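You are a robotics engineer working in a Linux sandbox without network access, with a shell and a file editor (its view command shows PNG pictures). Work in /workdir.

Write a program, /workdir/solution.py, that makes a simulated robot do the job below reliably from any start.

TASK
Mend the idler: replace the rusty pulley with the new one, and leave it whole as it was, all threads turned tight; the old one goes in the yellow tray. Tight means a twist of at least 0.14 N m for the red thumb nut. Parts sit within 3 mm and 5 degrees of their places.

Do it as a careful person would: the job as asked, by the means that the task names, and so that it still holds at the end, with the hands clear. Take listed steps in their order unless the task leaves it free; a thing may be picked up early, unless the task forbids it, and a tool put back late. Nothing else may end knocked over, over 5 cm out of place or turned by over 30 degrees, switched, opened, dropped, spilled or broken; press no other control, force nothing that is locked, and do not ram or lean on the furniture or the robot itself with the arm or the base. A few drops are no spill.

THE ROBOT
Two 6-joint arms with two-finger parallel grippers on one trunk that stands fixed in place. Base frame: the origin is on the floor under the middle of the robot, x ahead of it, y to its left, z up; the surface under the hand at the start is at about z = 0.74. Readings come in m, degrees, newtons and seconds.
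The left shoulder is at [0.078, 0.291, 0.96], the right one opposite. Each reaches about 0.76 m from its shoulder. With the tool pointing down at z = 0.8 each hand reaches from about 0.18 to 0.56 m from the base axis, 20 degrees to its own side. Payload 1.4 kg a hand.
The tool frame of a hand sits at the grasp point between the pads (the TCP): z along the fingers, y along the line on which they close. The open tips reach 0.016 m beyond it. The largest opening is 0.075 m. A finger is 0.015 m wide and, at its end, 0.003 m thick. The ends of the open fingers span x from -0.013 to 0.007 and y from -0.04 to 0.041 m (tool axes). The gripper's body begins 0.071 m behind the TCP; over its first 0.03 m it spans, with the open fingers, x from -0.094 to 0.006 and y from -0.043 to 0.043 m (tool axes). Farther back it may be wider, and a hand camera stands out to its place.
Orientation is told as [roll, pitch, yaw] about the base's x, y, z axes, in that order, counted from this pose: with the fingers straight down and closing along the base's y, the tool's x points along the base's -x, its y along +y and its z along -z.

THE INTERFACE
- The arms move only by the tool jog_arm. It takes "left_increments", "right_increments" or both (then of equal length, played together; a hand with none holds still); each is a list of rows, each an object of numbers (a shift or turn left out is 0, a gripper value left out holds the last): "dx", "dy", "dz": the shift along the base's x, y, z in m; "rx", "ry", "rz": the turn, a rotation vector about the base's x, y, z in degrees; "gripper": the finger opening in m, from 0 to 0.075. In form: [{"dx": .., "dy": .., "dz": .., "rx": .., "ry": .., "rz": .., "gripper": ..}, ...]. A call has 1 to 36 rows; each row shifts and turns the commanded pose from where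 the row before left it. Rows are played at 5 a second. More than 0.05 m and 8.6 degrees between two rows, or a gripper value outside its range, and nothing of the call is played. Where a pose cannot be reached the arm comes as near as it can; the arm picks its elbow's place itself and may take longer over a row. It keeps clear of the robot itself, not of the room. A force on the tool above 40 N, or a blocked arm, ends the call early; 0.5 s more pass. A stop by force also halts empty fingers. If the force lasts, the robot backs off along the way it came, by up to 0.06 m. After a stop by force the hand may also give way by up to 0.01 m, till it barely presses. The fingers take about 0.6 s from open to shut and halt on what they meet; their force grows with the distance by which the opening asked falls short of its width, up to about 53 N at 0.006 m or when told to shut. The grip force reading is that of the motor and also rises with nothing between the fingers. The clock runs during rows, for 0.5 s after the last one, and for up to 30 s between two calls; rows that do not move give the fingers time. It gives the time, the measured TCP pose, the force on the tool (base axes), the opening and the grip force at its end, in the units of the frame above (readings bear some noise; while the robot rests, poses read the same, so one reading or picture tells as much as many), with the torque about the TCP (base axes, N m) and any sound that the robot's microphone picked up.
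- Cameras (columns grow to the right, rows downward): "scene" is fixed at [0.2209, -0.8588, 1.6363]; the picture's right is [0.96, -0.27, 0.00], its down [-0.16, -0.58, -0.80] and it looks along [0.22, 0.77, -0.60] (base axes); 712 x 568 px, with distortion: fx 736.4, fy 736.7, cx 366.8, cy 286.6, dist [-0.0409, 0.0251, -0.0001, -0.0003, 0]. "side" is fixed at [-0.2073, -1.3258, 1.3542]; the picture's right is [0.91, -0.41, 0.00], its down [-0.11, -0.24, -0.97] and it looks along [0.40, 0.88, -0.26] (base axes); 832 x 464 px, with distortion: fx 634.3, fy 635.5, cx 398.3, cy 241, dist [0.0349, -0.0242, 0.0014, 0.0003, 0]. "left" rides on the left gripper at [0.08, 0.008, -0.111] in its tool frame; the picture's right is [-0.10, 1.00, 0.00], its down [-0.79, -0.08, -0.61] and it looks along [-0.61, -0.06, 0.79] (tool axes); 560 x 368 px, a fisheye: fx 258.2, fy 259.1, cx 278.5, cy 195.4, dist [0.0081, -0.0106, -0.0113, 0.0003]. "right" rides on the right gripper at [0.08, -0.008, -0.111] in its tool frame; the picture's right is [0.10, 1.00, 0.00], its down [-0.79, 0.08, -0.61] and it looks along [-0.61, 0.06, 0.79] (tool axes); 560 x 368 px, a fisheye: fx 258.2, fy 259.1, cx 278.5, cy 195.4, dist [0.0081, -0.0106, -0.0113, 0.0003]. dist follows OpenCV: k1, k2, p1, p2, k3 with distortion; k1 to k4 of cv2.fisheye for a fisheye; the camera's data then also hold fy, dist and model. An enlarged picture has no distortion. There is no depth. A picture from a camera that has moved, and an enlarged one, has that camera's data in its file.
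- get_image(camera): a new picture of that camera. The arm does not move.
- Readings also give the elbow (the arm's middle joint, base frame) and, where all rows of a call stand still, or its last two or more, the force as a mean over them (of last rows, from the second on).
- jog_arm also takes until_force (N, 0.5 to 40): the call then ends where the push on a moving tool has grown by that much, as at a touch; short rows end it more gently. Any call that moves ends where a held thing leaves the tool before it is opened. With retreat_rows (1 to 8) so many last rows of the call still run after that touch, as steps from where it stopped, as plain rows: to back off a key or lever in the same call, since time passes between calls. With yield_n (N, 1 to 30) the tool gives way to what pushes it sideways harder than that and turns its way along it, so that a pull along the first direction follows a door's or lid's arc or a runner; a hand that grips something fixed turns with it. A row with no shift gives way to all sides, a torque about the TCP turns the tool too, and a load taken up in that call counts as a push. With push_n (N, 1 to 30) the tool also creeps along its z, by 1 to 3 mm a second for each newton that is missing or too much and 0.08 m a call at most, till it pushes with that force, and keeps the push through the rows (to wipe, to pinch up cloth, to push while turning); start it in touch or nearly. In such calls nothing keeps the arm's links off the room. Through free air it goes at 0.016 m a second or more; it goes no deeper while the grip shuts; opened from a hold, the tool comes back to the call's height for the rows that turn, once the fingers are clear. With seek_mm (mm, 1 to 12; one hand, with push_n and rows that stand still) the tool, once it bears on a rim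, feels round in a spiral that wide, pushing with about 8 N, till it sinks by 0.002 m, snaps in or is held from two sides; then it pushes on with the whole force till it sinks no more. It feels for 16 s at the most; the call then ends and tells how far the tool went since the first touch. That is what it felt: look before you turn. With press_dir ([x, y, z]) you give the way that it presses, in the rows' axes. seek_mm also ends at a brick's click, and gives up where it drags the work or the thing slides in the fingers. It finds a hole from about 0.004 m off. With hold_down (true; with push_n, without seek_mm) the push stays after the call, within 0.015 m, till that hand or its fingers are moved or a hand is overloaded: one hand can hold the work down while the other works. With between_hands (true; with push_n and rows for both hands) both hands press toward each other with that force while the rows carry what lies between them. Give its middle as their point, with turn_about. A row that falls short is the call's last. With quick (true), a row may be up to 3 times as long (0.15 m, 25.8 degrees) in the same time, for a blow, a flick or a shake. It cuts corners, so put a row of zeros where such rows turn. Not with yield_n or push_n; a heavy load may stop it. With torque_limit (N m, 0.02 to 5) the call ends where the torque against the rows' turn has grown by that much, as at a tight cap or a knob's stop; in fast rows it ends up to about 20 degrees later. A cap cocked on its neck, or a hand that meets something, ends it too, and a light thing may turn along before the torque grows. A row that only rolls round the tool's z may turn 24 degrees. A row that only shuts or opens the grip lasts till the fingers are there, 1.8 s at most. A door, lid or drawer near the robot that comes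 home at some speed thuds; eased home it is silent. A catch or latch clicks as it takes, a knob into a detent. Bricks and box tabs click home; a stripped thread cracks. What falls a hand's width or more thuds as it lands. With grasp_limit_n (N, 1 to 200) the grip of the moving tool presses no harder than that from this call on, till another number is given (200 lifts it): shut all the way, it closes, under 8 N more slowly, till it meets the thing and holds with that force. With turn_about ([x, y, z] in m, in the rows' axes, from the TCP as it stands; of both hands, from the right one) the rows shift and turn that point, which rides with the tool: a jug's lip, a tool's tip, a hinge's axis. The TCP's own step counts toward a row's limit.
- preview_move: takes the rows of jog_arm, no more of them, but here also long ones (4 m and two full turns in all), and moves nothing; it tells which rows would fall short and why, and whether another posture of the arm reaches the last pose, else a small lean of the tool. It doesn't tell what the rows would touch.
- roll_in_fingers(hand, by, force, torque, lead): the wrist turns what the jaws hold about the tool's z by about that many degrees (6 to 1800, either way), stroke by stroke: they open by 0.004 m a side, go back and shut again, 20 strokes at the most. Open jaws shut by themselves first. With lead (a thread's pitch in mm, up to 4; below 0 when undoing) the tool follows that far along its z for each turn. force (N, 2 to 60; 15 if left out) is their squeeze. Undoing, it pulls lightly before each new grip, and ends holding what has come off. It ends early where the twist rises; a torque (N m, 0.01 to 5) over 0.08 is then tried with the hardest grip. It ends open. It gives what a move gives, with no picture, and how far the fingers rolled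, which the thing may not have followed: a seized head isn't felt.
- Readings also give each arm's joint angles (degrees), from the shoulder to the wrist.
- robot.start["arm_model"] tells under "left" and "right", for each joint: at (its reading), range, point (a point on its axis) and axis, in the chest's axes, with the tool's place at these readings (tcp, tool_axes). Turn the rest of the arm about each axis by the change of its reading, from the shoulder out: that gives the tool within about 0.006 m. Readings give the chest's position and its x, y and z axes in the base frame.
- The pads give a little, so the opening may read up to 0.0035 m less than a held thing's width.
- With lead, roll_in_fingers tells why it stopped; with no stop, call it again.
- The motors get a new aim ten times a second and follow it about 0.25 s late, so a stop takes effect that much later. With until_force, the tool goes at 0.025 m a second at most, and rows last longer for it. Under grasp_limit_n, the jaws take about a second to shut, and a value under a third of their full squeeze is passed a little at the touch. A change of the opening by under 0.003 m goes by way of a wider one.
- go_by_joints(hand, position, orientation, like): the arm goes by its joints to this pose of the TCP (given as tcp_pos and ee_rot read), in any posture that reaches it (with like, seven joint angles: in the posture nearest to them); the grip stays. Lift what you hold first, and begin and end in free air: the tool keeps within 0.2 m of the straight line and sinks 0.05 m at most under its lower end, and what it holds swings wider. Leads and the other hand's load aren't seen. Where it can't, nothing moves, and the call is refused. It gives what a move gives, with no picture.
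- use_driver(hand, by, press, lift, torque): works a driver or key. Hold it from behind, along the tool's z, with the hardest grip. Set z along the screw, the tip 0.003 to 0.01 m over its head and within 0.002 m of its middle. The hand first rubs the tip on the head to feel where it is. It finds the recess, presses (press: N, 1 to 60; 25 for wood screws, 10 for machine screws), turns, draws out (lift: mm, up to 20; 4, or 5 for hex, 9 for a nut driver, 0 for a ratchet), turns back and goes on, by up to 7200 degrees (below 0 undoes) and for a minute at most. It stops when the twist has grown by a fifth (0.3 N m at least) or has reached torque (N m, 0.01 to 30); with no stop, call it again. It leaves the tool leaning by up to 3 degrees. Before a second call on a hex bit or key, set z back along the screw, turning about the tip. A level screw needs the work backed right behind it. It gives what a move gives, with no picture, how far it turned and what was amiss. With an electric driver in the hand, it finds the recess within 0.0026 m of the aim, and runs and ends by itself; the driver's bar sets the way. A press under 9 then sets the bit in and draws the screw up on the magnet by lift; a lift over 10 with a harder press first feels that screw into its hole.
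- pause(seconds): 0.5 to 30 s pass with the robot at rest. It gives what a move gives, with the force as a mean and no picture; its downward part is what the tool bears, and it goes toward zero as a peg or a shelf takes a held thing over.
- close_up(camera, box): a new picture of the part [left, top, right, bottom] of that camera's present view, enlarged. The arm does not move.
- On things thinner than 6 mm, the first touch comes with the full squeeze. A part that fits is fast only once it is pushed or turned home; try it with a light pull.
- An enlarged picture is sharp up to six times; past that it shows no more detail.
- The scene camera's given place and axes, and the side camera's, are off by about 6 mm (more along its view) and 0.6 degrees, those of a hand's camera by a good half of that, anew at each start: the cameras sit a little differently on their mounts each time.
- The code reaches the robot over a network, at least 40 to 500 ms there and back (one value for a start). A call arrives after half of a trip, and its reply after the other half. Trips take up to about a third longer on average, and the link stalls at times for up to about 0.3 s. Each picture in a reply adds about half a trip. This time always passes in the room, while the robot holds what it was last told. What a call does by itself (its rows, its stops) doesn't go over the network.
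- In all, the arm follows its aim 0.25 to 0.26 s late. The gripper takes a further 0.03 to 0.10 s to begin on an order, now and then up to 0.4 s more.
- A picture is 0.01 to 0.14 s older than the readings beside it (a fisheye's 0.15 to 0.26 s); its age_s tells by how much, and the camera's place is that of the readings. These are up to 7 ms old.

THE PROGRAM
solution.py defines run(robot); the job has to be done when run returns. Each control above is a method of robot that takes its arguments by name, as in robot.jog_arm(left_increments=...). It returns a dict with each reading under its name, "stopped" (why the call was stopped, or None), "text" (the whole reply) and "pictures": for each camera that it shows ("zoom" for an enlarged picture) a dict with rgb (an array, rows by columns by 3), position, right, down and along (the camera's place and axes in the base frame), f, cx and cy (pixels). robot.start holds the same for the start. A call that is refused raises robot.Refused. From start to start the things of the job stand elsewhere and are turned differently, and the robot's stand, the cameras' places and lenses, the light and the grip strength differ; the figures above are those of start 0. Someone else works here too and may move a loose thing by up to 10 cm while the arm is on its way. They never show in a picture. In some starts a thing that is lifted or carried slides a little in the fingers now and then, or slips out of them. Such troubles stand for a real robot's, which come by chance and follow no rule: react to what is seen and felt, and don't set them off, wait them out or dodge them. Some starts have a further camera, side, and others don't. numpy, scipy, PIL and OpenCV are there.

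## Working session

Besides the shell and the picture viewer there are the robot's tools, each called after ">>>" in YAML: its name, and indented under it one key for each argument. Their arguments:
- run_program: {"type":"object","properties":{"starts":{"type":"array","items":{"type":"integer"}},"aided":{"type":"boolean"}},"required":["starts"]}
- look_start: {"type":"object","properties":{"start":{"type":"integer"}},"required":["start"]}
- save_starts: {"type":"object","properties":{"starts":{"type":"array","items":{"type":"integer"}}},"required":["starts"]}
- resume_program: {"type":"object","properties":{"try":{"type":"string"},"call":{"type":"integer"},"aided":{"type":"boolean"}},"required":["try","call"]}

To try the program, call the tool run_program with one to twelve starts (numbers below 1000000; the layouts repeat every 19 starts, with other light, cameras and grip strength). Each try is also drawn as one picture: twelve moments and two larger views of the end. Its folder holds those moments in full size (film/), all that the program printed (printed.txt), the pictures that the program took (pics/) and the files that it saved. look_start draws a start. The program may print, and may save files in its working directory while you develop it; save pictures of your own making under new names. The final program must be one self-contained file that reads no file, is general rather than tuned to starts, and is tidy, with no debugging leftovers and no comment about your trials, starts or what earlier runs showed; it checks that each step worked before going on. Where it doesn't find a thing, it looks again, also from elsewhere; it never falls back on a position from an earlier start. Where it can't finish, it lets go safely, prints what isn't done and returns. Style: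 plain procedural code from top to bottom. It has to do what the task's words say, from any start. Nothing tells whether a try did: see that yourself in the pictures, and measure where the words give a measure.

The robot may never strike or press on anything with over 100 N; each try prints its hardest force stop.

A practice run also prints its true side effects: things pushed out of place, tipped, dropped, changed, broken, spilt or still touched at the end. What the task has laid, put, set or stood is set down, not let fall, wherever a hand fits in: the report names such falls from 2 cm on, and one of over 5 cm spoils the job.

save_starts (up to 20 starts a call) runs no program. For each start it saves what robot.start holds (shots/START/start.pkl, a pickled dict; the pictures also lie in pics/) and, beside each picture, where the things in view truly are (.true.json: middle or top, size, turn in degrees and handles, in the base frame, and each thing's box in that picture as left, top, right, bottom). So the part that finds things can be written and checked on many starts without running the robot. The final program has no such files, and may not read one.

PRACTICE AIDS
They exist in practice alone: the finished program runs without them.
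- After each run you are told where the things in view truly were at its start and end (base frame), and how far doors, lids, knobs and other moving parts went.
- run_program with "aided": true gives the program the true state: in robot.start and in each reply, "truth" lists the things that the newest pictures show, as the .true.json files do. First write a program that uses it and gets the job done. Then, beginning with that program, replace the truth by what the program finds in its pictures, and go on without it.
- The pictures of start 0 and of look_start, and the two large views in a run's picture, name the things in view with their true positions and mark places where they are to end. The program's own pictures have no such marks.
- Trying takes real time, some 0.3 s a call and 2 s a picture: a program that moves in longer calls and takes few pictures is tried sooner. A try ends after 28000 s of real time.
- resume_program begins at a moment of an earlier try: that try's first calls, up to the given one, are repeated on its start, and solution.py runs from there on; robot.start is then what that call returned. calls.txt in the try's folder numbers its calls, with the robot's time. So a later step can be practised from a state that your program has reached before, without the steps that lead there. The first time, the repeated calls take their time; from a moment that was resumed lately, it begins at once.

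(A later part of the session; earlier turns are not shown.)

```bash
cd /workdir; cat src/a_core.py src/b_models.py src/c_vision.py src/d_motion.py
```

```text
"""Replaces the rusty pulley of the idler with the new one.

Lengths are in millimetres and angles in degrees; the robot's metres appear only where it is called.
Places are in the idler's frame: the origin is on the table under its middle, x runs along its rail,
y towards the robot and z up. Each arm learns its own joint errors from pictures of the idler.
"""
from types import SimpleNamespace

import cv2
import numpy as np
from scipy.optimize import least_squares
from scipy.spatial import ConvexHull

UP = np.array([0.0, 0.0, 1.0])
LEVEL = np.eye(3)
FINGERS_DOWN = np.diag([-1.0, 1.0, -1.0])
MOVING_JOINTS = [0, 1, 3, 4, 5, 6]
TABLE_HEIGHT = 740.0


# ---------------------------------------------------------------- geometry

def turn(vector):
    return cv2.Rodrigues(np.radians(np.asarray(vector, float)))[0]


def turn_vector(rotation):
    return np.degrees(cv2.Rodrigues(np.ascontiguousarray(rotation))[0].ravel())


def yawed(angle):
    return turn([0, 0, angle])


def heading(vector):
    return np.degrees(np.arctan2(vector[1], vector[0]))


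def wrapped(angle, period=360):
    return (angle + period / 2) % period - period / 2


def length(vector):
    return np.linalg.norm(vector, axis=-1)


def pose(rotation, place=(0, 0, 0)):
    frame = np.eye(4)
    frame[:3, :3], frame[:3, 3] = rotation, place
    return frame


def inverse(frame):
    return pose(frame[:3, :3].T, -frame[:3, :3].T @ frame[:3, 3])


def apply(frame, points):
    return np.asarray(points, float) @ frame[:3, :3].T + frame[:3, 3]


def shifted(frame, shift):
    return pose(frame[:3, :3], frame[:3, 3] + shift)


def lean(frame):
    """The angle between a frame's z and the vertical."""
    return np.degrees(np.arccos(np.clip(frame[2, 2], -1, 1)))


def rotation_from(columns):
    left, _, right = np.linalg.svd(np.array(columns, float).T)
    return left @ right


def corners(half_x, half_y, bottom, top):
    return np.array([[x, y, z] for x in (-half_x, half_x) for y in (-half_y, half_y) for z in (bottom, top)], float)


# A solid is convex and given by its faces: rows of outward normal and offset.

def block(half_x, half_y, bottom, top, radius=0.0, x=0.0):
    angle = np.radians(np.arange(16) * 22.5)
    cos, sin = np.cos(angle), np.sin(angle)
    offset = cos * x + abs(cos) * (half_x - radius) + abs(sin) * (half_y - radius) + radius
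    return np.vstack([np.c_[cos, sin, 0 * cos, offset], [0, 0, 1, top], [0, 0, -1, -bottom]])


def drum(radius, bottom, top, x=0.0):
    return block(radius, radius, bottom, top, radius, x)


def hull(points):
    return ConvexHull(points).equations * [1, 1, 1, -1]


def placed(solids, frame):
    normals = [solid[:, :3] @ frame[:3, :3].T for solid in solids]
    return [np.c_[normal, solid[:, 3] + normal @ frame[:3, 3]] for normal, solid in zip(normals, solids)]


def distance_to(solids, points):
    return np.min([(points @ solid[:, :3].T - solid[:, 3]).max(1) for solid in solids], axis=0)


def hidden(points, eye, solids):
    """Which of the points lie behind one of the solids."""
    result = np.zeros(len(points), bool)
    for solid in solids:
        outside = points @ solid[:, :3].T - solid[:, 3] + 0.4
        rate = (eye - points) @ solid[:, :3].T
        crossing = -outside / np.where(abs(rate) < 1e-9, 1e-9, rate)
        result |= np.where(rate < 0, crossing, 0).max(1) < np.where(rate >= 0, crossing, 1).min(1).clip(None, 1)
    return result


# An outline is the edges that a thing shows to an eye: rows of point and direction.

NO_EDGE = np.zeros((0, 6))


def line(start, end, step=3.0):
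    start, span = np.array(start, float), np.subtract(end, start)
    count = max(2, int(length(span) / step))
    along = (np.arange(count) + 0.5) / count
    return np.c_[start + along[:, None] * span, np.tile(span / length(span), (count, 1))]


def ring(radius, z, count, x=0.0, y=0.0, middle=0.0, span=360.0):
    angle = np.radians(middle + span * ((np.arange(count) + 0.5) / count - 0.5))
    cos, sin = np.cos(angle), np.sin(angle)
    return np.c_[x + radius * cos, y + radius * sin, z + 0 * cos, -sin, cos, 0 * cos]


def flanks(radius, bottom, top, eye, x=0.0):
    towards = eye[:2] - [x, 0]
    if length(towards) < 1.05 * radius:
        return NO_EDGE
    side = np.degrees(np.arccos(radius / length(towards)))
    feet = [yawed(heading(towards) + s * side)[:, 0] * radius + [x, 0, 0] for s in (-1, 1)]
    return np.vstack([line(foot + bottom * UP, foot + top * UP, 1.5) for foot in feet])


def rounded_edge(start, end, radius, outward, eye):
    """The silhouette of a rounded edge, where the eye sees it as one."""
    start, end = np.array(start, float), np.array(end, float)
    normal = np.cross(end - start, eye - start)
    normal *= np.sign(normal @ outward) / length(normal)
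    return line(start + radius * normal, end + radius * normal) if (normal * outward).min() > -0.05 else NO_EDGE


def rounded_rim(edges, radius, eye):
    """The silhouette of a rim that is rounded about these points of a ring."""
    normals = np.cross(edges[:, 3:], eye - edges[:, :3])
    normals *= (radius * np.sign((normals * edges[:, :3])[:, :2].sum(1)) / length(normals))[:, None]
    return edges + np.c_[normals, 0 * normals]


# ---------------------------------------------------------------- shapes

STUD_X = 30.0
STUD_TOP = 94.5
PULLEY_SEAT, BRIDGE_SEAT, NUT_SEAT = 60.0, 74.0, 83.0
PITCH = 1.0
THREAD = 6.4

TABLE_SOLID = block(1000, 1000, -30, 0)
IDLER_SOLIDS = [block(75, 29.9, 0, 10, 6), block(99.9, 9.6, 11.8, 30.8), block(47, 17, 11, 25, 2), block(49.7, 17.7, 32.4, 44.5, 6)]
IDLER_SOLIDS += [drum(*size, x) for size in ((14.8, 46, 60), (7.5, 60, 72), (3, 72, STUD_TOP)) for x in (-STUD_X, STUD_X)]
IDLER_BOX = np.vstack([corners(100, 30, 0, 35), corners(40, 10, 80, 100)])


def idler_outline(eye):
    edges = [ring(1.5, 48.3, 8)]
    for s in (1, -1):
        for t in (1, -1):
            for z, up in ((13.45, -1), (29.2, 1)):
                edges.append(rounded_edge([s * 53, t * 8, z], [s * 99, t * 8, z], 2.07, [0, t, up], eye))
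                edges.append(line([s * 99.9, t * 10, z + up * 0.5], [s * 99.9, t * 10, z - up * 3], 1))
            edges.append(line([s * 99.9, t * 4.5, 31.25], [s * 99.9, t * 8.5, 31.25], 1))
            edges.append(ring(1.5, 14.3, 10, s * 66.05, t * 21))
        edges.append(rounded_edge([-66, s * 29.6, 10.2], [66, s * 29.6, 10.2], 0.3, [0, s, 1], eye))
        edges.append(rounded_edge([s * 74.6, -22, 10.2], [s * 74.6, 22, 10.2], 0.3, [s, 0, 1], eye))
        edges.append(rounded_edge([-42, s * 18.07, 32.4], [42, s * 18.07, 32.4], 0, [0, s, -1], eye))
        edges.append(rounded_edge([s * 50.1, -12, 32.4], [s * 50.1, 12, 32.4], 0, [s, 0, -1], eye))
        edges.append(rounded_edge([-42, s * 17.3, 44.3], [42, s * 17.3, 44.3], 0.8, [0, s, 1], eye))
        edges.append(rounded_edge([s * 49.3, -12, 44.3], [s * 49.3, 12, 44.3], 0.8, [s, 0, 1], eye))
        edges.append(flanks(2.95, 75, 93, eye, s * STUD_X))
        if s * eye[1] > 30:
            edges.append(line([-42, s * 18, 44.5], [42, s * 18, 44.5]))
        if s * eye[0] > 60:
            edges.append(line([s * 50, -12, 44.5], [s * 50, 12, 44.5]))
    return np.vstack(edges)


def nut_outline(eye):
    return np.vstack([ring(11.64, 13.7, 36), ring(11.8, 2.8, 36), flanks(11.95, 4, 13, eye), ring(3.7, 13.7, 12)])


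def pulley_outline(eye):
    near, side = heading(eye), np.sign(eye[2] - 7)
    return np.vstack([ring(7.65, 7 + 7 * side, 24), ring(4.85, 7 + 7 * side, 16),
                      rounded_rim(ring(13.25, 7 + 6.3 * side, 28, middle=near + 180, span=220), 0.7, eye),
                      rounded_rim(ring(13.25, 7 - 6.3 * side, 20, middle=near, span=190), 0.7, eye)])


def bridge_outline(eye):
    edges = []
    for s in (1, -1):
        edges += [ring(10.47, z, 24, s * STUD_X, middle=90 - s * 90, span=230) for z in (0.1, 8.9)]
        edges += [line([-23, s * 9, z], [23, s * 9, z]) for z in (0.1, 8.05)]
        edges.append(ring(3.5, 8 if eye[2] > 4.5 else 1, 10, s * STUD_X, middle=heading(eye - [s * STUD_X, 0, 0]) + 180, span=220))
        edges.append(flanks(10.5, 1, 8, eye, s * STUD_X))
    return np.vstack(edges)


# Of each loose thing: patch is half the area of its colour, grip how high over its foot the fingertips take it,
# play how far over its seat it may be and still count as put on, and leeway how far off its stud it may be and still slide on.

NUT = dict(name='thumb nut', colour='red', patch=(7, 7), round=True, threaded=True, width=23.8, height=14.0, grip=4.8, play=8.5,
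           leeway=0.65, outline=nut_outline, solids=[drum(11.6, 2.8, 13.7)], box=corners(12, 12, 0, 14))
PULLEY = dict(name='new pulley', colour='grey', patch=(8, 8), round=True, threaded=False, width=28.0, height=14.0, grip=4.5, play=2.0,
              leeway=0.45, outline=pulley_outline, solids=[drum(12, 0.5, 13.5), drum(13.5, 12.3, 13.9), drum(13.5, 0.1, 1.7)],
              box=corners(14, 14, 0, 14))
RUSTY = dict(PULLEY, name='rusty pulley', colour='rust')
BRIDGE = dict(name='bridge', colour='blue', patch=(36, 7), round=False, threaded=False, width=18.0, height=9.0, grip=3.8, play=2.0,
              leeway=0.65, outline=bridge_outline, solids=[block(30, 9, 0, 8), drum(10.4, 0, 9, STUD_X), drum(10.4, 0, 9, -STUD_X)],
              box=corners(40.5, 10.5, 0, 9))
TRAY = dict(name='yellow tray', colour='yellow', patch=(52, 42), round=False, height=25.0,
            solids=[block(55, 45, 0, 3)] + [block(2, 45, 0, 25, x=x) for x in (-53, 53)]
            + placed([block(2, 55, 0, 25, x=y) for y in (-43, 43)], pose(yawed(90))))
TRAY_BULK = hull(np.vstack([corners(51, 41, 0, 1), corners(54.5, 44.5, 23, 25)]))
TRAY_FLOOR = 4.0


def hand_points(opening):
    """Points on the outside of the fingers, the gripper's body and its camera."""
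    half = opening / 2
    sections = [[(7, half + 3, 14.5), (-4, half + 3, 14.5), (-4, half, 14.5), (7, half, 14.5)],
                [(7, half + 8, -14), (-30, half + 8, -14), (-30, half, -14), (7, half, -14)],
                [(7, 45, -71), (-94, 45, -71), (-94, 0, -71), (7, 0, -71)],
                [(100, 28, -88), (55, 28, -88), (55, 0, -88), (100, 0, -88)]]
    edges = [line(a, b, 4) for near, far in zip(sections, sections[1:3]) for a, b in zip(near, far)]
    edges += [line(a, b, 6) for section in sections for a, b in zip(section, section[1:] + section[:1])]
    points = np.vstack(edges)[:, :3]
    return np.vstack([points, points * [1, -1, 1]])


def finger_solids(opening):
    tip = np.array([[x, y, 15] for x in (8, -5) for y in (-1, 4)])
    waist = np.array([[x, y, -14] for x in (8, -31) for y in (-1, 9)])
    root = np.array([[x, y, -70] for x in (8, -95) for y in (-1, 34)])
    return [hull((np.vstack([waist, end]) + [0, opening / 2, 0]) * [1, s, 1]) for end in (tip, root) for s in (1, -1)]


def finger_outline(opening):
    spine = np.array([[6.6, 3.94, 8], [6.61, 7.74, -13.48], [6.91, 18.61, -40]])
    pad = np.array([[5, 0, 13.44], [-4.13, 0, 13.44], [-16.61, 0.02, -0.28], [-31.67, 1.02, -17]])
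    pieces = zip([*spine[:2], *pad[:3]], [*spine[1:], *pad[1:]], (0.9, 0.6, 0.8, 0.9, 0.9))
    edges = np.vstack([line(a + 0.1 * (b - a), a + share * (b - a), 1.2) for a, b, share in pieces])
    return np.vstack([(edges + [0, opening / 2, 0, 0, 0, 0]) * [1, s, 1, 1, s, 1] for s in (1, -1)])


# ---------------------------------------------------------------- pictures

def camera_pose(picture):
    return pose(rotation_from([picture['right'], picture['down'], picture['along']]), np.multiply(picture['position'], 1000))


def pixels(picture, points):
    """Where points, given in the camera's frame, lie in the picture."""
    flat = points[..., :2] / np.maximum(points[..., 2:], 1e-3)
    if 'dist' in picture:
        radius, k = np.maximum(length(flat), 1e-9)[..., None], picture['dist']
        if picture['model'] == 'fisheye':
            angle = np.arctan(radius)
            flat = flat / radius * angle * np.polyval([*k[3::-1], 1], angle ** 2)
        else:
            flat = flat * np.polyval([k[1], k[0], 1], np.minimum(radius, 1) ** 2)
    return flat * [picture['f'], picture.get('fy', picture['f'])] + [picture['cx'] - 0.5, picture['cy'] - 0.5]


def inside(picture, spots, margin=4):
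    return (spots.min(-1) > margin) & (spots < np.subtract(picture['rgb'].shape[1::-1], margin + 1)).all(-1)


def tones(picture):
    if 'tones' not in picture:
        picture['tones'] = cv2.GaussianBlur(16 * np.sqrt(picture['rgb'].astype('f4')), (0, 0), 0.7)
    return picture['tones']


def shown_edges(picture, shape, frame, screens):
    """The edges of a shape, posed in the camera's frame, that the picture shows: points, pixels and normals."""
    eye = inverse(frame)[:3, 3]
    edges = shape.outline(eye)
    edges = edges[~hidden(edges[:, :3], eye, shape.solids + placed(screens, inverse(frame)))]
    seen = apply(frame, edges[:, :3])
    spots = pixels(picture, seen)
    run = pixels(picture, apply(frame, edges[:, :3] + 0.1 * edges[:, 3:])) - spots
    normals = run[:, ::-1] * [1, -1] / np.maximum(length(run), 1e-9)[:, None]
    keep = inside(picture, spots) & (seen[:, 2] > 20)
    return edges[keep, :3], spots[keep], normals[keep]


def nearest_edges(picture, spots, normals, reach):
    """How far along its normal each spot lies from the best edge within reach, and how strong that is."""
    steps = np.arange(-reach - 1, reach + 1.01, 0.5)
    profile = 0
    for aside in (-1.5, 0, 1.5):
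        grid = (spots + aside * normals[:, ::-1] * [-1, 1])[:, None] + steps[:, None] * normals[:, None]
        profile += cv2.remap(tones(picture), grid.astype('f4'), None, cv2.INTER_CUBIC, borderMode=cv2.BORDER_REPLICATE) / 3
    slope = length(profile[:, 2:] - profile[:, :-2])
    before, here, after, steps = slope[:, :-2], slope[:, 1:-1], slope[:, 2:], steps[2:-2]
    peaks = here * ((here >= after) & (here > before))
    best = np.arange(len(spots)), (peaks * np.exp(-0.5 * (steps / reach) ** 2)).argmax(1)
    fraction = 0.25 * (before - after)[best] / np.minimum((before - 2 * here + after)[best], -1e-6)
    return steps[best[1]] + fraction, peaks[best]


def fit_edges(picture, shape, frame, spread, screens=(), reaches=(2.0, 1.3, 0.8, 0.5, 0.4), expected=None):
    """Refines a shape's pose in the camera's frame; gives it and the share of its edges that were found.

    The pose is held near the expected one by six spreads: shifts and turns along the shape's own axes.
    """
    expected = frame if expected is None else expected
    stiffness = np.array(spread, float) ** -2
    scale = picture['f'] / frame[2, 3]
    close = max(0.8, 0.14 * scale)
    for reach in reaches:
        reach = max(2.0, reach * scale)
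        points, spots, normals = shown_edges(picture, shape, frame, screens)
        if len(points) < 20:
            return frame, 0.0
        misses, strengths = nearest_edges(picture, spots, normals, reach)
        seen = apply(frame, points)
        pull = np.c_[normals, -(normals * seen[:, :2]).sum(1) / seen[:, 2]] * (picture['f'] / seen[:, 2:]) @ frame[:3, :3]
        slopes, misses = np.c_[pull, np.radians(np.cross(points, pull))][strengths > 4], misses[strengths > 4]
        strayed = inverse(expected) @ frame
        strayed, step = np.r_[strayed[:3, 3], turn_vector(strayed[:3, :3])], np.zeros(6)
        for width in np.geomspace(reach, max(close / 2, reach / 5), 6):
            weights = 0.3 / (width ** 2 + (misses - slopes @ step) ** 2)
            step = np.linalg.solve(slopes.T @ (weights[:, None] * slopes) + np.diag(stiffness),
                                   slopes.T @ (weights * misses) - stiffness * strayed)
        frame = frame @ pose(turn(step[3:]), step[:3])
    return frame, (abs(misses - slopes @ step) < close).sum() / len(points)


def edge_maps(picture, shrink, border):
    """How much of an edge there is at each place of the shrunk picture, for eight directions."""
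    small = cv2.GaussianBlur(cv2.resize(tones(picture), None, fx=shrink, fy=shrink, interpolation=cv2.INTER_AREA), (0, 0), 0.7)
    down, across = np.gradient(small, axis=(0, 1))
    slopes = np.array([length(across * np.cos(angle) + down * np.sin(angle)) for angle in np.arange(8) * np.pi / 8])
    return np.pad((slopes - np.roll(slopes, 4, 0)).clip(0) / (slopes + 6), [(0, 0), (border, border + 1), (border, border + 1)])


def match_shape(picture, shape, guesses, within, spread, screens=(), grain=1.0, finalists=4):
    """Slides each guessed pose across the picture by up to so many millimetres and refines the best ones."""
    shrink = min(1.0, guesses[0][2, 3] / picture['f'] / grain)
    border = int(within / grain)
    maps, ranked = edge_maps(picture, shrink, border), []
    for guess in guesses:
        _, spots, normals = shown_edges(picture, shape, guess, screens)
        if len(spots) < 20:
            continue
        cells = ((spots + 0.5) * shrink).astype(int)
        ways = np.round(np.arctan2(normals[:, 1], normals[:, 0]) * 8 / np.pi).astype(int) % 8
        score = sum(maps[way, row:row + 2 * border + 1, column:column + 2 * border + 1] for way, (column, row) in zip(ways, cells))
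        _, top, _, cell = cv2.minMaxLoc(score)
        slide = (np.array(cell) - border) / shrink / picture['f'] * guess[2, 3]
        ranked.append((top / (len(spots) + 10), shifted(guess, [*slide, 0])))
    ranked.sort(key=lambda entry: -entry[0])
    reaches = np.array([2.0, 1.5, 1.0, 0.7, 0.5, 0.4]) * grain
    fits = [fit_edges(picture, shape, frame, spread, screens, reaches) for _, frame in ranked[:finalists]]
    best = max(fits, key=lambda entry: entry[1], default=(guesses[0], 0.0))
    return max(best, fit_edges(picture, shape, best[0], spread, screens, reaches), key=lambda entry: entry[1])


def deeper(frame, depth):
    """The same pose moved along the camera's line of sight."""
    return shifted(frame, frame[:3, 3] * depth / length(frame[:3, 3]))


# ---------------------------------------------------------------- arms

REST = {}
TRAVEL_HEIGHT = 120.0
LEAST_ELBOW_BEND = 46.0
CROSSBAR = block(170, 435, 700, 850)


class Mishap(Exception):
    """A step did not work and is to be tried again."""


class Stuck(Exception):
    """The job cannot go on."""


def new_arm(robot, side):
    start = robot.start
    arm = SimpleNamespace(robot=robot, side=side, model=start['arm_model'][side], lens=start['pictures'][side], reply=start,
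                          chest=pose(rotation_from(start['chest axes']), np.multiply(start['chest position'], 1000)),
                          base=np.eye(4), offsets=np.zeros(6), views=[], knows_mount=False, table_tint=None,
                          load=None, grasp=None, goal=np.eye(4), failed_goals=[])
    arm.command = read_pose(arm)
    arm.mount = inverse(arm.command) @ camera_pose(arm.lens)
    arm.shoulder = apply(arm.chest, np.multiply(arm.model['point'][0], 1000))
    arm.limits = np.array(arm.model['range'])[MOVING_JOINTS].T + [[4], [-4]]
    arm.limits[0, 2] = LEAST_ELBOW_BEND
    return arm


def reading(arm, name):
    return np.array(arm.reply[f'{arm.side}_{name}'])


def opening(arm):
    return 1000 * float(reading(arm, 'grip_width'))


def read_pose(arm):
    roll, pitch, yaw = reading(arm, 'ee_rot')
    return pose(yawed(yaw) @ turn([0, pitch, 0]) @ turn([roll, 0, 0]) @ FINGERS_DOWN, 1000 * reading(arm, 'tcp_pos'))


def forward(arm, joints):
    """The tool's pose in the robot's base frame at these joint angles, and its motion per radian of each."""
    model, frame, axes, pivots = arm.model, arm.chest, [], []
    for angle, joint in zip(joints, MOVING_JOINTS):
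        axis, pivot = np.divide(model['axis'][joint], length(model['axis'][joint])), np.multiply(model['point'][joint], 1000)
        axes.append(frame[:3, :3] @ axis)
        pivots.append(apply(frame, pivot))
        rotation = turn(axis * (angle - model['at'][joint]))
        frame = frame @ pose(rotation, pivot - rotation @ pivot)
    frame = frame @ pose(rotation_from(model['tool_axes']), np.multiply(model['tcp'], 1000))
    return frame, np.c_[np.cross(axes, frame[:3, 3] - pivots), axes].T


def joints_for(arm, goal, low=-np.inf, high=np.inf):
    """Joint angles within limits for a pose in the base frame, leaning the tool if need be, and by how much they miss it."""
    joints = reading(arm, 'joint angles')[MOVING_JOINTS].clip(low, high)
    weights = np.array([1, 1, 1, 60, 60, 60])
    for _ in range(60):
        frame, motion = forward(arm, joints)
        miss = weights * np.r_[goal[:3, 3] - frame[:3, 3], np.radians(turn_vector(goal[:3, :3] @ frame[:3, :3].T))]
        motion = motion * weights[:, None]
        for _ in range(3):
            step = np.degrees(np.linalg.solve(motion.T @ motion + (1 + 50 * length(miss)) * np.eye(6), motion.T @ miss))
            motion[:, ((joints <= low) & (step < 0)) | ((joints >= high) & (step > 0))] = 0
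        if abs(step).max() < 2e-3:
            break
        joints = (joints + step * min(1, 20 / abs(step).max())).clip(low, high)
    return joints, length(miss)


def aim(arm, frame):
    """The joint readings at which the tool is truly at or near a pose, and by how much it misses that."""
    joints, miss = joints_for(arm, inverse(arm.base) @ frame, *(arm.limits + arm.offsets))
    return joints - arm.offsets, miss


def shortfall(arm, frame):
    """By about how many millimetres and degrees the arm fails to reach a pose, or comes too near the robot's own body."""
    joints, miss = aim(arm, frame)
    tool = forward(arm, joints)[0]
    eye = (tool @ arm.mount)[:3, 3]
    gaps = [*(distance_to([CROSSBAR], np.array([tool[:3, 3], eye])) - [70, 40]), length((eye - arm.shoulder)[:2]) - 112]
    return miss + 10 * max(0, -min(gaps))


def true_pose(arm, as_read):
    return arm.base @ forward(arm, joints_for(arm, as_read)[0] + arm.offsets)[0]


def tool_pose(arm):
    return true_pose(arm, read_pose(arm))


def hand_pose(point, yaw, tilt):
    """The tool's pose with the fingertips on both sides of a point, pointing down and by tilt towards yaw."""
    rotation = yawed(yaw) @ turn([0, -tilt, 0]) @ FINGERS_DOWN
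    return pose(rotation, point - rotation @ [6.6, 0, 13.4] - yawed(yaw) @ [3.6, 0, 0])


def outward(arm, point):
    return heading(point - apply(arm.base, arm.shoulder))


def aside(arm, tool):
    """How far the hand is turned from facing straight away from its shoulder."""
    return wrapped(heading(tool[:, 1]) - 90 - outward(arm, tool[:3, 3]))


def failures(arm, tool):
    """How often something has gone wrong with the hand at or over this pose."""
    return sum(length((tool - goal)[:2, 3]) < 15 and length(turn_vector(tool[:3, :3] @ goal[:3, :3].T)) < 8 for goal in arm.failed_goals)


def grip(width):
    return {'gripper': width / 1000}


def path(start, end, stride, swing=7.5):
    shift, rotation = end[:3, 3] - start[:3, 3], turn_vector(end[:3, :3] @ start[:3, :3].T)
    count = max(1, int(np.ceil(max(length(shift) / stride, length(rotation) / swing))))
    return [pose(turn(rotation * k / count) @ start[:3, :3], start[:3, 3] + shift * k / count) for k in range(1, count + 1)]


def play(arm, steps, **options):
    """Plays poses and grip rows one after the other, and checks that they ran through and that the load is still held."""
    rows, scale = [], 3 if options.get('quick') else 1
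    for step in steps:
        if isinstance(step, dict):
            rows.append(dict(step))
            continue
        goal = forward(arm, aim(arm, step)[0])[0]
        for frame in path(arm.command, goal, 48 * scale, 8.4 * scale):
            values = np.r_[(frame - arm.command)[:3, 3] / 1000, turn_vector(frame[:3, :3] @ arm.command[:3, :3].T)]
            rows.append(dict(zip(('dx', 'dy', 'dz', 'rx', 'ry', 'rz'), values.tolist())))
            arm.command = frame
    for first in range(0, len(rows), 36):
        arm.reply = arm.robot.jog_arm(**{f'{arm.side}_increments': rows[first:first + 36]}, **options)
        cut_short = arm.reply['stopped'] or 'out of reach' in arm.reply['text'] and 'out of reach'
        if cut_short:
            take_up_lag(arm)
        if arm.load and opening(arm) < arm.load.width - 9:
            arm.load.hint, arm.load.fell = tool_pose(arm) @ arm.grasp, True
            arm.load, arm.goal = None, np.eye(4)
            raise Mishap('it slipped out of the fingers')
        if cut_short:
            raise Mishap(f'the arm did not get there ({cut_short})')


def take_up_lag(arm):
    """From here on, count moves from where the tool is rather than from where it was sent."""
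    arm.command = read_pose(arm)


def go(arm, *goals, stride=35, then=()):
    stops, arm.goal = [true_pose(arm, arm.command), *goals], goals[-1]
    play(arm, [frame for start, end in zip(stops, goals) for frame in path(start, end, stride)] + [REST, *then])


def rise(arm, height, stride=10):
    go(arm, shifted(true_pose(arm, arm.command), height * UP), stride=stride)


def descend(arm, goal):
    """Goes down to a pose, working off the lag of the soft joints on the way."""
    go(arm, shifted(goal, 9 * UP), stride=12)
    take_up_lag(arm)
    go(arm, goal, stride=5)
    if tool_pose(arm)[2, 3] > goal[2, 3] + 3:
        rise(arm, 30)
        raise Mishap('something is in the way of the fingers')


def slide(arm, height, step, give=2.5):
    """Moves straight up or down till the tool stays behind by so much, eases off, and tells how far it came."""
    take_up_lag(arm)
    start = tool_pose(arm)
    for sent in np.linspace(0, height, int(np.ceil(abs(height) / step)) + 1)[1:]:
        go(arm, shifted(start, sent * UP), stride=3)
        came = tool_pose(arm)[2, 3] - start[2, 3]
        if abs(sent) - abs(came) > give:
            go(arm, shifted(start, came * UP))
            break
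    return came


def travel(arm, goal, height=TRAVEL_HEIGHT, then=()):
    """Goes up, round the shoulder and down to a pose, keeping the fingertips at least at that height on the way."""
    start, shoulder = true_pose(arm, arm.command), apply(arm.base, arm.shoulder) * [1, 1, 0]
    if length(goal[:2, 3] - start[:2, 3]) < 12 and length(turn_vector(goal[:3, :3] @ start[:3, :3].T)) < 20:
        height = max(start[2, 3], goal[2, 3]) - 15
    first, last = (shifted(frame, UP * max(0, height + 15 - frame[2, 3])) for frame in (start, goal))
    swing = wrapped(outward(arm, last[:3, 3]) - outward(arm, first[:3, 3])) / 2
    halfway = pose(yawed(swing + (aside(arm, last) - aside(arm, first)) / 2) @ first[:3, :3],
                   shoulder + (yawed(swing) @ (first[:3, 3] - shoulder) + yawed(-swing) @ (last[:3, 3] - shoulder)) / 2)
    go(arm, first, halfway, last, goal, then=then)


def withdraw(arm):
    """Takes the arm out of the way, to straight ahead of its shoulder."""
    if arm.views or read_pose(arm)[1, 3] / arm.shoulder[1] < 1:
        travel(arm, arm.base @ pose(FINGERS_DOWN, [280, arm.shoulder[1], TABLE_HEIGHT + 260]), height=200)


# ---------------------------------------------------------------- the hand's camera

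def camera(arm):
    return tool_pose(arm) @ arm.mount


def overview(arm):
    return arm.robot.get_image(camera=arm.side)['pictures'][arm.side]


def close_up(arm, points, margin=5):
    """An enlarged picture of points given in the camera's frame."""
    size = np.array(arm.lens['rgb'].shape[1::-1])
    spots = pixels(arm.lens, points)
    low, high = np.clip([spots.min(0) - margin, spots.max(0) + margin], 0, size)
    half = np.maximum(high - low, 94) / 2
    middle = np.clip((low + high) / 2, half, size - half)
    box = [int(round(value)) for value in (*(middle - half), *(middle + half))]
    return arm.robot.close_up(camera=arm.side, box=box)['pictures']['zoom']


def screens(arm, with_load=True):
    """What the hand and its load hide, in the camera's frame."""
    load = placed(arm.load.solids, arm.grasp) if arm.load and with_load else []
    return placed(finger_solids(opening(arm) + 1.5 * bool(arm.load)) + load, inverse(arm.mount))


def find_mount(arm):
    """Finds from the open fingers' silhouette where the camera truly sits on the hand."""
    told = inverse(arm.mount)
    picture = close_up(arm, apply(told, [[5, y, z] for y in (-50, 50) for z in (20, -30)]), margin=10)
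    edges = finger_outline(opening(arm))
    fingers = SimpleNamespace(outline=lambda eye: edges, solids=[])
    guesses = [shifted(told, [0, 0, depth]) for depth in np.arange(-10, 10.1, 2)]
    frame, quality = match_shape(picture, fingers, guesses, 13, [4, 4, 4, 0.25, 0.25, 0.25], grain=0.8)
    if quality > 0.75:
        arm.mount, arm.knows_mount = inverse(frame), True
    return arm.knows_mount
```

```bash
cd /workdir; cat src/e_idler.py src/f_loose.py src/g_plan.py
```

```text
# ---------------------------------------------------------------- colours

# A tint is the logarithms of red and of blue over green. These are their ranges, counted from the table's tint.
COLOURS = {'bare': [(-0.14, 0.2), (-0.17, 0.11)], 'grey': [(-0.3, 0.03), (0.12, 0.55)], 'yellow': [(-0.15, 0.3), (-4, -0.3)],
           'rust': [(0.25, 0.9), (-0.9, 0.15)], 'red': [(0.8, 4), (-0.1, 2)], 'blue': [(-4, -0.3), (0.5, 4)]}
CELL = 3.0


def level_grid(x_range, y_range):
    x, y = np.meshgrid(np.arange(*x_range, CELL), np.arange(*y_range, CELL))
    return np.dstack([x, y, 0 * x])


GROUND = level_grid((-399, 400), (-240, 261))


def tints_at(picture, points):
    """The tints of rows of points in the camera's frame; not a number where the picture shows nothing."""
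    level = np.log(cv2.GaussianBlur(picture['rgb'].astype('f4'), (0, 0), 0.7) + 6)
    tints = np.where(level.max(2, keepdims=True) > np.log(18), level[..., ::2] - level[..., 1:2], np.nan)
    spots = np.where(points[..., 2:] > 0.3 * length(points)[..., None], pixels(picture, points), -10)
    return cv2.remap(tints, spots.astype('f4'), None, cv2.INTER_LINEAR, borderValue=(np.nan, np.nan))


def coloured(tints, colour):
    least, most = np.transpose(COLOURS[colour])
    return ((tints > least) & (tints < most)).all(-1)


# ---------------------------------------------------------------- the things of the job

def new_job(robot):
    """A thing's frame is its pose, or None while it is held or not known; its hint is the pose where it was last."""
    def thing(shape, x=0.0, z=0.0, seated=True):
        seat = pose(LEVEL, [x, 0, z])
        return SimpleNamespace(**shape, seat=seat, frame=seat if seated else None, hint=pose(LEVEL, [0, 100, 0]), fell=False)
    job = SimpleNamespace(robot=robot, arms=[new_arm(robot, side) for side in ('left', 'right')], arm=None,
                          nuts=[thing(NUT, x, NUT_SEAT) for x in (STUD_X, -STUD_X)], bridge=thing(BRIDGE, 0, BRIDGE_SEAT),
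                          rusty=thing(RUSTY, STUD_X, PULLEY_SEAT), new=thing(PULLEY, STUD_X, PULLEY_SEAT, seated=False),
                          tray=thing(TRAY, seated=False), bare=np.zeros(GROUND.shape[:2], bool))
    job.things = [*job.nuts, job.bridge, job.rusty, job.new, job.tray]
    return job


def solids_of(job, but=None, margin=0):
    known = [thing for thing in job.things if thing.frame is not None and thing is not but]
    return [solid + [0, 0, 0, margin] for thing in known for solid in placed(thing.solids, thing.frame)]


def forget(thing):
    if thing.frame is not None:
        thing.hint, thing.frame = thing.frame, None


def whereabouts(job, part):
    """Whether a part is on the 'idler' in its place, in the 'tray', on the 'table' or 'elsewhere'."""
    off, middle = inverse(part.seat) @ part.frame, apply(part.frame, part.height / 2 * UP)
    if length(off[:2, 3]) < 2.5 and length(off[:2, 0] - [1, 0]) < (9 if part.round else 0.07) and lean(off) < 5 and off[2, 3] < part.play:
        return 'idler'
    if middle[2] > 22:
        return 'elsewhere'
    return 'tray' if (abs(apply(inverse(job.tray.frame), middle)[:2]) < job.tray.patch).all() else 'table'


# ---------------------------------------------------------------- finding the idler

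def spot_idler(picture):
    """How well the best place with two red nuts over a blue rail matches, and its pose in the base frame."""
    grid, view = level_grid((150, 750), (-650, 650)) + TABLE_HEIGHT * UP, inverse(camera_pose(picture))
    table = np.nanmedian(tints_at(picture, apply(view, grid)), (0, 1))
    nuts, bridge, rail = (cv2.blur(coloured(tints_at(picture, apply(view, grid + z * UP)) - table, colour).astype('f4'), (size, size))
                          for colour, z, size in (('red', 91, 7), ('blue', 80, 5), ('blue', 24, 5)))
    best = (0.0, np.eye(4))
    for yaw in range(0, 180, 4):
        def at(layer, x):
            return np.roll(layer, np.round(-x * yawed(yaw)[:2, 0] / CELL).astype(int), (1, 0))
        ends = [sum(at(rail, s * x) for x in (66, 78, 90)) / 3 for s in (-1, 1)]
        score = np.sqrt(abs(at(nuts, STUD_X) * at(nuts, -STUD_X))) * (0.2 + ends[0] + ends[1] + bridge)
        score[length(grid[..., :2] - [60, 0]) > 640] = 0
        _, top, _, (column, row) = cv2.minMaxLoc(score)
        if top > best[0]:
            best = (top, pose(yawed(yaw), grid[row, column]))
    return best


def see_idler(job, arm, rough=False):
    """The idler's pose in the frame of the hand's camera, or None."""
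    idler = SimpleNamespace(outline=idler_outline, solids=IDLER_SOLIDS + solids_of(job, margin=1))
    guess, spread = inverse(camera(arm)), [10, 10, 10, 3.5, 3.5, 3.5]
    picture = close_up(arm, apply(guess, IDLER_BOX), margin=20 if rough else 6)
    guesses = [deeper(guess, depth) for depth in (-4, -2, 0, 2, 4)]
    frame, quality = match_shape(picture, idler, guesses, 8, spread, screens(arm), 1.0, 3)
    if quality < 0.8:
        guesses = [deeper(guess @ pose(turn([roll, pitch, yaw])), depth) for roll in (-4, 0, 4) for pitch in (-4, 0, 4)
                   for yaw in (-6, -3, 0, 3, 6) for depth in (-16, -8, 0, 8, 16)]
        wider = match_shape(picture, idler, guesses, 30, spread, screens(arm), 1.4, 8)
        frame, quality = wider if wider[1] > quality else (frame, quality)
    return frame if quality > 0.65 else None


def learn(arm, idler):
    """Adds a view of the idler to those from which the arm's joint errors and the idler's place are reckoned."""
    arm.views.append((joints_for(arm, read_pose(arm))[0], inverse(arm.mount @ idler)))
    first = forward(arm, arm.views[0][0])[0] @ inverse(arm.views[0][1])

    def idler_in_base(values):
        return pose(yawed(heading(first[:, 0]) + values[9]), [*(first[:2, 3] + values[6:8]), TABLE_HEIGHT + values[8]])

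    def misfit(values):
        errors = [inverse(idler_in_base(values) @ tool) @ forward(arm, joints + values[:6])[0] for joints, tool in arm.views]
        return np.concatenate([np.r_[error[:3, 3] / 0.8, turn_vector(error[:3, :3]) / 0.15] for error in errors]
                              + [values / [2, 2, 2, 2, 2, 2, 30, 30, 2, 6]])
    values = least_squares(misfit, np.zeros(10)).x
    arm.offsets, arm.base = values[:6], inverse(idler_in_base(values))


def study_idler(job, arm):
    """Looks at the idler from afar and then from several sides, and so learns the arm's errors."""
    yaw, away = outward(arm, np.zeros(3)), length(apply(arm.base, arm.shoulder)[:2])
    for side in (0, 25, -25):
        if not arm.knows_mount:
            travel(arm, hand_pose(200 * UP - yawed(yaw)[:, 0] * max(away - 270, 0), yaw + side, 0), 190, [grip(75), REST])
            find_mount(arm)
    if not arm.knows_mount:
        raise Mishap('the hand camera does not show the fingers clearly')
    travel(arm, hand_pose(170 * UP - yawed(yaw)[:, 0] * 70, yaw, 12), 160)
    picture = overview(arm)
    score, found = spot_idler(picture)
    if score > 0.5 and length(apply(arm.base, found[:3, 3])) < 80:
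        arm.base = inverse(found @ pose(yawed(180 * ((arm.base @ found)[0, 0] < 0))))
    around = GROUND[None, (length(GROUND) < 200) & (GROUND[..., 1] > -90) & (length(GROUND) > 110)]
    arm.table_tint = np.nanmedian(tints_at(picture, apply(inverse(camera(arm)), around)), (0, 1))
    for side, tilt, back, height in ((0, 15, 50, 150), (-45, 22, 30, 135), (45, 22, 30, 135), (0, 30, 20, 130), (20, 10, 60, 140)):
        if len(arm.views) < 4:
            go(arm, hand_pose(height * UP - yawed(yaw + side)[:, 0] * back, yaw + side, tilt))
            idler = see_idler(job, arm, rough=not arm.views)
            if idler is not None:
                learn(arm, idler)
    if len(arm.views) < 3:
        raise Mishap('the idler is not seen clearly')


def use(job, arm):
    """Makes this the working arm, with the other one out of its way."""
    if job.arm is not arm:
        withdraw(job.arms[arm is job.arms[0]])
        job.arm = arm
    if len(arm.views) < 3:
        study_idler(job, arm)
        for other in job.arms:
            other.base = other.base if other.views else arm.base


def find_idler(job):
    """Finds the idler in any camera's picture, if need be in new ones with the arms drawn aside."""
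    pictures = job.robot.start['pictures']
    score, found = spot_idler(pictures['scene'])
    if score < 1:
        for arm in job.arms:
            withdraw(arm)
        pictures = [job.robot.get_image(camera=name)['pictures'][name] for name in pictures]
        score, found = max(map(spot_idler, pictures), key=lambda entry: entry[0])
    if score < 0.5:
        raise Stuck('the idler is not found')
    for arm in job.arms:
        arm.base = inverse(found @ pose(yawed(180 * (found[:2, 1] @ found[:2, 3] > 0))))


def find_rust(job):
    """Tells from the colour of their rims on which stud the rusty pulley sits."""
    arm = min(job.arms, key=lambda arm: length(apply(arm.base, arm.shoulder)))
    use(job, arm)
    travel(arm, hand_pose([0, 50, 130], -90, 25))
    idler = take_bearings(job, arm)
    picture, eye = close_up(arm, apply(idler, corners(50, 20, 45, 90))), inverse(idler)[:3, 3]
    rims = {x: [ring(12.5, z, 20, x, middle=heading(eye - [x, 0, 0]), span=150)[:, :3] for z in (62, 65, 68)] for x in (STUD_X, -STUD_X)}
    rust = {x: coloured(tints_at(picture, apply(idler, rim)) - arm.table_tint, 'rust').mean() for x, rim in rims.items()}
    x = max(rust, key=rust.get)
    if rust[x] < rust[-x] + 0.2:
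        raise Mishap('no rusty pulley is seen under the bridge')
    job.rusty.frame = job.rusty.seat = job.new.seat = pose(LEVEL, [x, 0, PULLEY_SEAT])


def take_bearings(job, arm):
    """Corrects the arm's reckoning by a look at the idler, and gives the idler's pose in the camera's frame."""
    idler = see_idler(job, arm)
    if idler is None:
        raise Mishap('the idler is not seen clearly')
    arm.base = shifted(arm.base, NUT_SEAT * UP - apply(camera(arm) @ idler, NUT_SEAT * UP))
    return idler


# ---------------------------------------------------------------- finding loose things

VIEWPOINTS = np.array([[x, y, 200.0] for x, y in ((0, 140), (0, 20), (170, 90), (-170, 90), (140, -20), (-140, -20), (280, 70), (-280, 70))])


def blinds(job, arm, view, but=None, margin=0):
    """All that is known to stand in the way of the camera's view, in its frame."""
    return screens(arm) + placed(IDLER_SOLIDS + solids_of(job, but, margin), view)


def survey(job, arm, thing):
    """Takes a picture of the table, notes where it is bare, and gives its tints at the height of the thing."""
    picture, view = overview(arm), inverse(camera(arm))
    seen = apply(view, GROUND + min(0.7 * thing.height, 12) * UP)
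    tints = tints_at(picture, seen) - arm.table_tint
    shown = ~np.isnan(tints[..., 0])
    shown[shown] = ~hidden(seen[shown], np.zeros(3), [solid + [0, 0, 0, 2] for solid in blinds(job, arm, view, thing)])
    job.bare[shown] = coloured(tints, 'bare')[shown]
    return np.where(shown[..., None], tints, np.nan)


def likely_places(tints, thing):
    """The poses, best first, at which a patch of the thing's colour and size lies on free ground."""
    own = coloured(tints, thing.colour)
    evidence = own.astype('f4') - (~own & (coloured(tints, 'bare') | coloured(tints, 'yellow')))
    cells, yaws, scores = level_grid((-90, 91), (-90, 91)), [0] if thing.round else range(0, 180, 6), []
    for yaw in yaws:
        beyond = (abs(cells @ yawed(yaw))[..., :2] - thing.patch).max(-1)
        core, rim = beyond < 0, (beyond > 9) & (beyond < 18)
        kernel = cv2.GaussianBlur(core / core.sum() - rim / rim.sum(), (0, 0), 0.5 + min(thing.patch) / 20)
        scores.append(cv2.filter2D(evidence, -1, kernel, borderType=cv2.BORDER_CONSTANT))
    score, places = np.max(scores, axis=0), []
    while len(places) < 4 and score.max() > 1.05:
        cell = np.unravel_index(score.argmax(), score.shape)
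        yaw = yaws[np.argmax([layer[cell] for layer in scores])]
        place = pose(yawed(yaw + 180 * (yawed(yaw)[:, 0] @ thing.hint[:3, 0] < 0)), GROUND[cell])
        places.append((length((place - thing.hint)[:2, 3]) / 1500 - score[cell], place))
        score[length(GROUND - GROUND[cell]) < 22 + max(thing.patch)] = 0
    return [place for _, place in sorted(places, key=lambda entry: entry[0])]


def fit_tray(tray, tints, eye, guess):
    """Finds the pose near the guessed one in which the tray's silhouette covers what is yellow; tells whether there is one."""
    near = length(GROUND - guess[:3, 3]) < 130
    ground = eye + (GROUND[near] + 12 * UP - eye) * eye[2] / (eye[2] - 12)
    evidence = coloured(tints[near], 'yellow') - 1.0 * coloured(tints[near], 'bare')

    def covered(frame):
        return evidence[hidden(ground, eye, placed([TRAY_BULK], frame))]
    moves, fits = np.indices((3, 3, 3)).reshape(3, -1).T - 1, [guess, guess @ pose(yawed(90))]
    for step in (12, 8, 5, 3, 2):
        fits = [max((fit @ pose(yawed(yaw), [x, y, 0]) for x, y, yaw in step * moves), key=lambda frame: covered(frame).sum()) for fit in fits]
    best = max(fits, key=lambda frame: covered(frame).sum())
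    found = covered(best).mean() > 0.55
    tray.frame = best if found else tray.frame
    return found


def see_part(job, arm, part, guesses, within, view):
    """The pose in which an enlarged picture shows a part near the guessed ones, or None."""
    picture = close_up(arm, apply(view @ guesses[0], part.box + np.sign(part.box - part.box.mean(0)) * 0.7 * within))
    spread = [4, 4, 4, 2, 2, 1e-3 if part.round else 4]
    grain = max(0.6, (view @ guesses[0])[2, 3] / 350)
    frame, quality = match_shape(picture, part, [view @ guess for guess in guesses], within, spread, blinds(job, arm, view, part), grain)
    return inverse(view) @ frame if quality > 0.55 else None


def see_on_table(job, arm, part, guess):
    """Looks closely at a part that should lie near a pose on the table or in the tray; tells whether it does."""
    view = inverse(camera(arm))
    guesses = [guess @ pose(yawed(yaw)) for yaw in ([0] if part.round else [0, -6, 6, -12, 12])]
    guesses = [inverse(view) @ deeper(view @ guess, depth) for guess in guesses for depth in (0, -7, 7)]
    frame = see_part(job, arm, part, guesses, 20, view)
    if frame is None or abs(frame[2, 3]) > 0.07 * length((view @ frame)[:3, 3]) + TRAY_FLOOR:
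        return False
    part.frame, sight = frame, frame[:3, 3] - camera(arm)[:3, 3]
    floor = TRAY_FLOOR * (job.tray.frame is not None and whereabouts(job, part) == 'tray')
    part.frame = pose(yawed(heading(frame[:, 0])), frame[:3, 3] + sight * (floor - frame[2, 3]) / sight[2])
    return True


def see_on_stud(job, arm, part):
    """Looks closely at a part that should be on its stud, at any height; tells whether it is."""
    guesses = [shifted(part.seat, height * UP) for height in np.arange(0, STUD_TOP + 2 - part.seat[2, 3], 3)]
    frame = see_part(job, arm, part, guesses, 5, take_bearings(job, arm))
    if frame is not None:
        part.frame = frame
    return frame is not None


def look_for(job, arm, thing):
    """Looks for a thing on the table from where the hand is; tells whether it was found."""
    tints = survey(job, arm, thing)
    for place in likely_places(tints, thing):
        if fit_tray(thing, tints, camera(arm)[:3, 3], place) if thing is job.tray else see_on_table(job, arm, thing, place):
            return True
    return False


def locate(job, thing):
    """Looks for a thing from one place after another, beginning near where it was last."""
    forget(thing)
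    if thing is not job.tray and length((thing.hint - thing.seat)[:2, 3]) < 25:
        travel(job.arm, hand_pose(thing.seat[:3, 3] * [1, 1, 0] + 125 * UP, outward(job.arm, thing.seat[:3, 3]), 28))
        if see_on_stud(job, job.arm, thing):
            return
    for side in (0, 40, -40):
        for point in sorted(VIEWPOINTS, key=lambda point: length((point - thing.hint[:3, 3])[:2])):
            views = [(arm, hand_pose(point, outward(arm, point) + side, 15)) for arm in job.arms if arm is job.arm or not job.arm.load]
            arm, view = min(views, key=lambda entry: shortfall(*entry) + 40 * (entry[0] is not job.arm))
            if shortfall(arm, view) < 50 and not failures(arm, view):
                use(job, arm)
                travel(arm, view, 190)
                if look_for(job, arm, thing):
                    return
    raise Stuck(f'the {thing.name} is not found')


# ---------------------------------------------------------------- choosing how to hold and where to put

SPARE_OPENING = 18.0
HOVER = 40.0


def grasps(part):
    """The ways to hold a part, as its pose in the tool's frame, each with what speaks against it."""
    return [(inverse(hand_pose(part.grip * UP, yaw, tilt)), abs(tilt - 22) / 8)
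            for tilt in (22, 12, 31, 40, 47) for yaw in ([0] if part.round else [0, 180])]


def stance(job, arm, part, frame, grasp, any_heading):
    """The cost and the pose of the tool that best holds a part by this grasp at this place."""
    solids = [TABLE_SOLID] + IDLER_SOLIDS + solids_of(job, part)
    hand, rim, options = hand_points(part.width + SPARE_OPENING), apply(frame, ring(9, part.height, 8)[:, :3]), []
    for yaw in range(0, 360, 12) if any_heading else [0]:
        tool = pose(yawed(yaw) @ frame[:3, :3], frame[:3, 3]) @ inverse(grasp)
        if abs(aside(arm, tool)) < 100:
            points = apply(tool, hand)
            gaps = np.array([distance_to([solid], points).min() for solid in solids])
            if gaps.min() > 0.3:
                column, row = ((points[points[:, 2] < 40] - GROUND[0, 0])[:, :2] / CELL).astype(int).clip(0, np.subtract(job.bare.shape[::-1], 1)).T
                clutter = (~job.bare[row, column]).sum() / 40
                unseen = hidden(rim, (tool @ arm.mount)[:3, 3] + HOVER * UP, solids[1:]).mean()
                options.append((abs(aside(arm, tool)) / 30 + (10 - gaps[1:]).clip(0).max() + clutter + 6 * unseen + failures(arm, tool), tool))
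    for cost, tool in sorted(options, key=lambda option: option[0]):
        if shortfall(arm, tool) < 0.3 and shortfall(arm, shifted(tool, HOVER * UP)) < 3:
            return cost, tool
    return np.inf, None


def tool_for(job, arm, part, frame, grasp, any_heading):
    tool = stance(job, arm, part, frame, grasp, any_heading)[1]
    if tool is None:
        raise Mishap('the hand does not fit there')
    return tool


def tray_spots(job):
    """Poses in the tray, beginning with its middle."""
    return [job.tray.frame @ pose(LEVEL, [x, y, TRAY_FLOOR]) for y in (0, 12, -12) for x in (0, 20, -20)]


def table_spots(job, part, wish):
    """Poses on the bare table with room round them for the part and the fingers, beginning near the wished place."""
    taken = distance_to(IDLER_SOLIDS + solids_of(job), GROUND.reshape(-1, 3) + 7 * UP).reshape(job.bare.shape) < 6
    free = cv2.morphologyEx(job.bare.astype('u1'), cv2.MORPH_CLOSE, np.ones((3, 3))) * ~taken
    room = CELL * cv2.distanceTransform(np.pad(free, 1), cv2.DIST_L2, 5)[1:-1, 1:-1] - part.box[:, 0].max()
    cost = length((GROUND - wish)[..., :2]) + 10 * (35 - room).clip(0) + 3 * (abs(GROUND[..., 1] - 90) - 55).clip(0)
    cost[room < 12], spots = np.inf, []
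    while len(spots) < 16 and cost.min() < np.inf:
        spots.append(pose(LEVEL, GROUND[np.unravel_index(cost.argmin(), cost.shape)]))
        cost[length(GROUND - spots[-1][:3, 3]) < 30] = np.inf
    return spots


def choose_spot(job, arm, part, grasp, spots):
    """The cost and the pose of the first spot that suits the hand well, or else of the best one."""
    options = [(np.inf, None)]
    for spot in spots:
        options.append((stance(job, arm, part, spot, grasp, True)[0], spot))
        if options[-1][0] < 6:
            break
    return min(options, key=lambda option: option[0])


def plan(job, part, place):
    """The arm and the grasp for taking a part to a place, or to the table if no arm manages the whole way."""
    options = [(np.inf, None, None, None)]
    for arm in sorted(job.arms, key=lambda arm: arm is not job.arm):
        for grasp, effort in grasps(part):
            effort += 15 * (arm is not job.arm)
            if all(effort < option[0] for option in options):
                effort += stance(job, arm, part, part.frame, grasp, part.round)[0]
            if all(effort < option[0] for option in options):
                onward = (stance(job, arm, part, part.seat, grasp, part.round)[0] if place == 'idler' else
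                          choose_spot(job, arm, part, grasp, tray_spots(job))[0] if place == 'tray' else 0)
                options.append((effort + min(onward, 100), arm, grasp, place if onward < 100 else 'table'))
    return min(options, key=lambda option: option[0])[1:]
```

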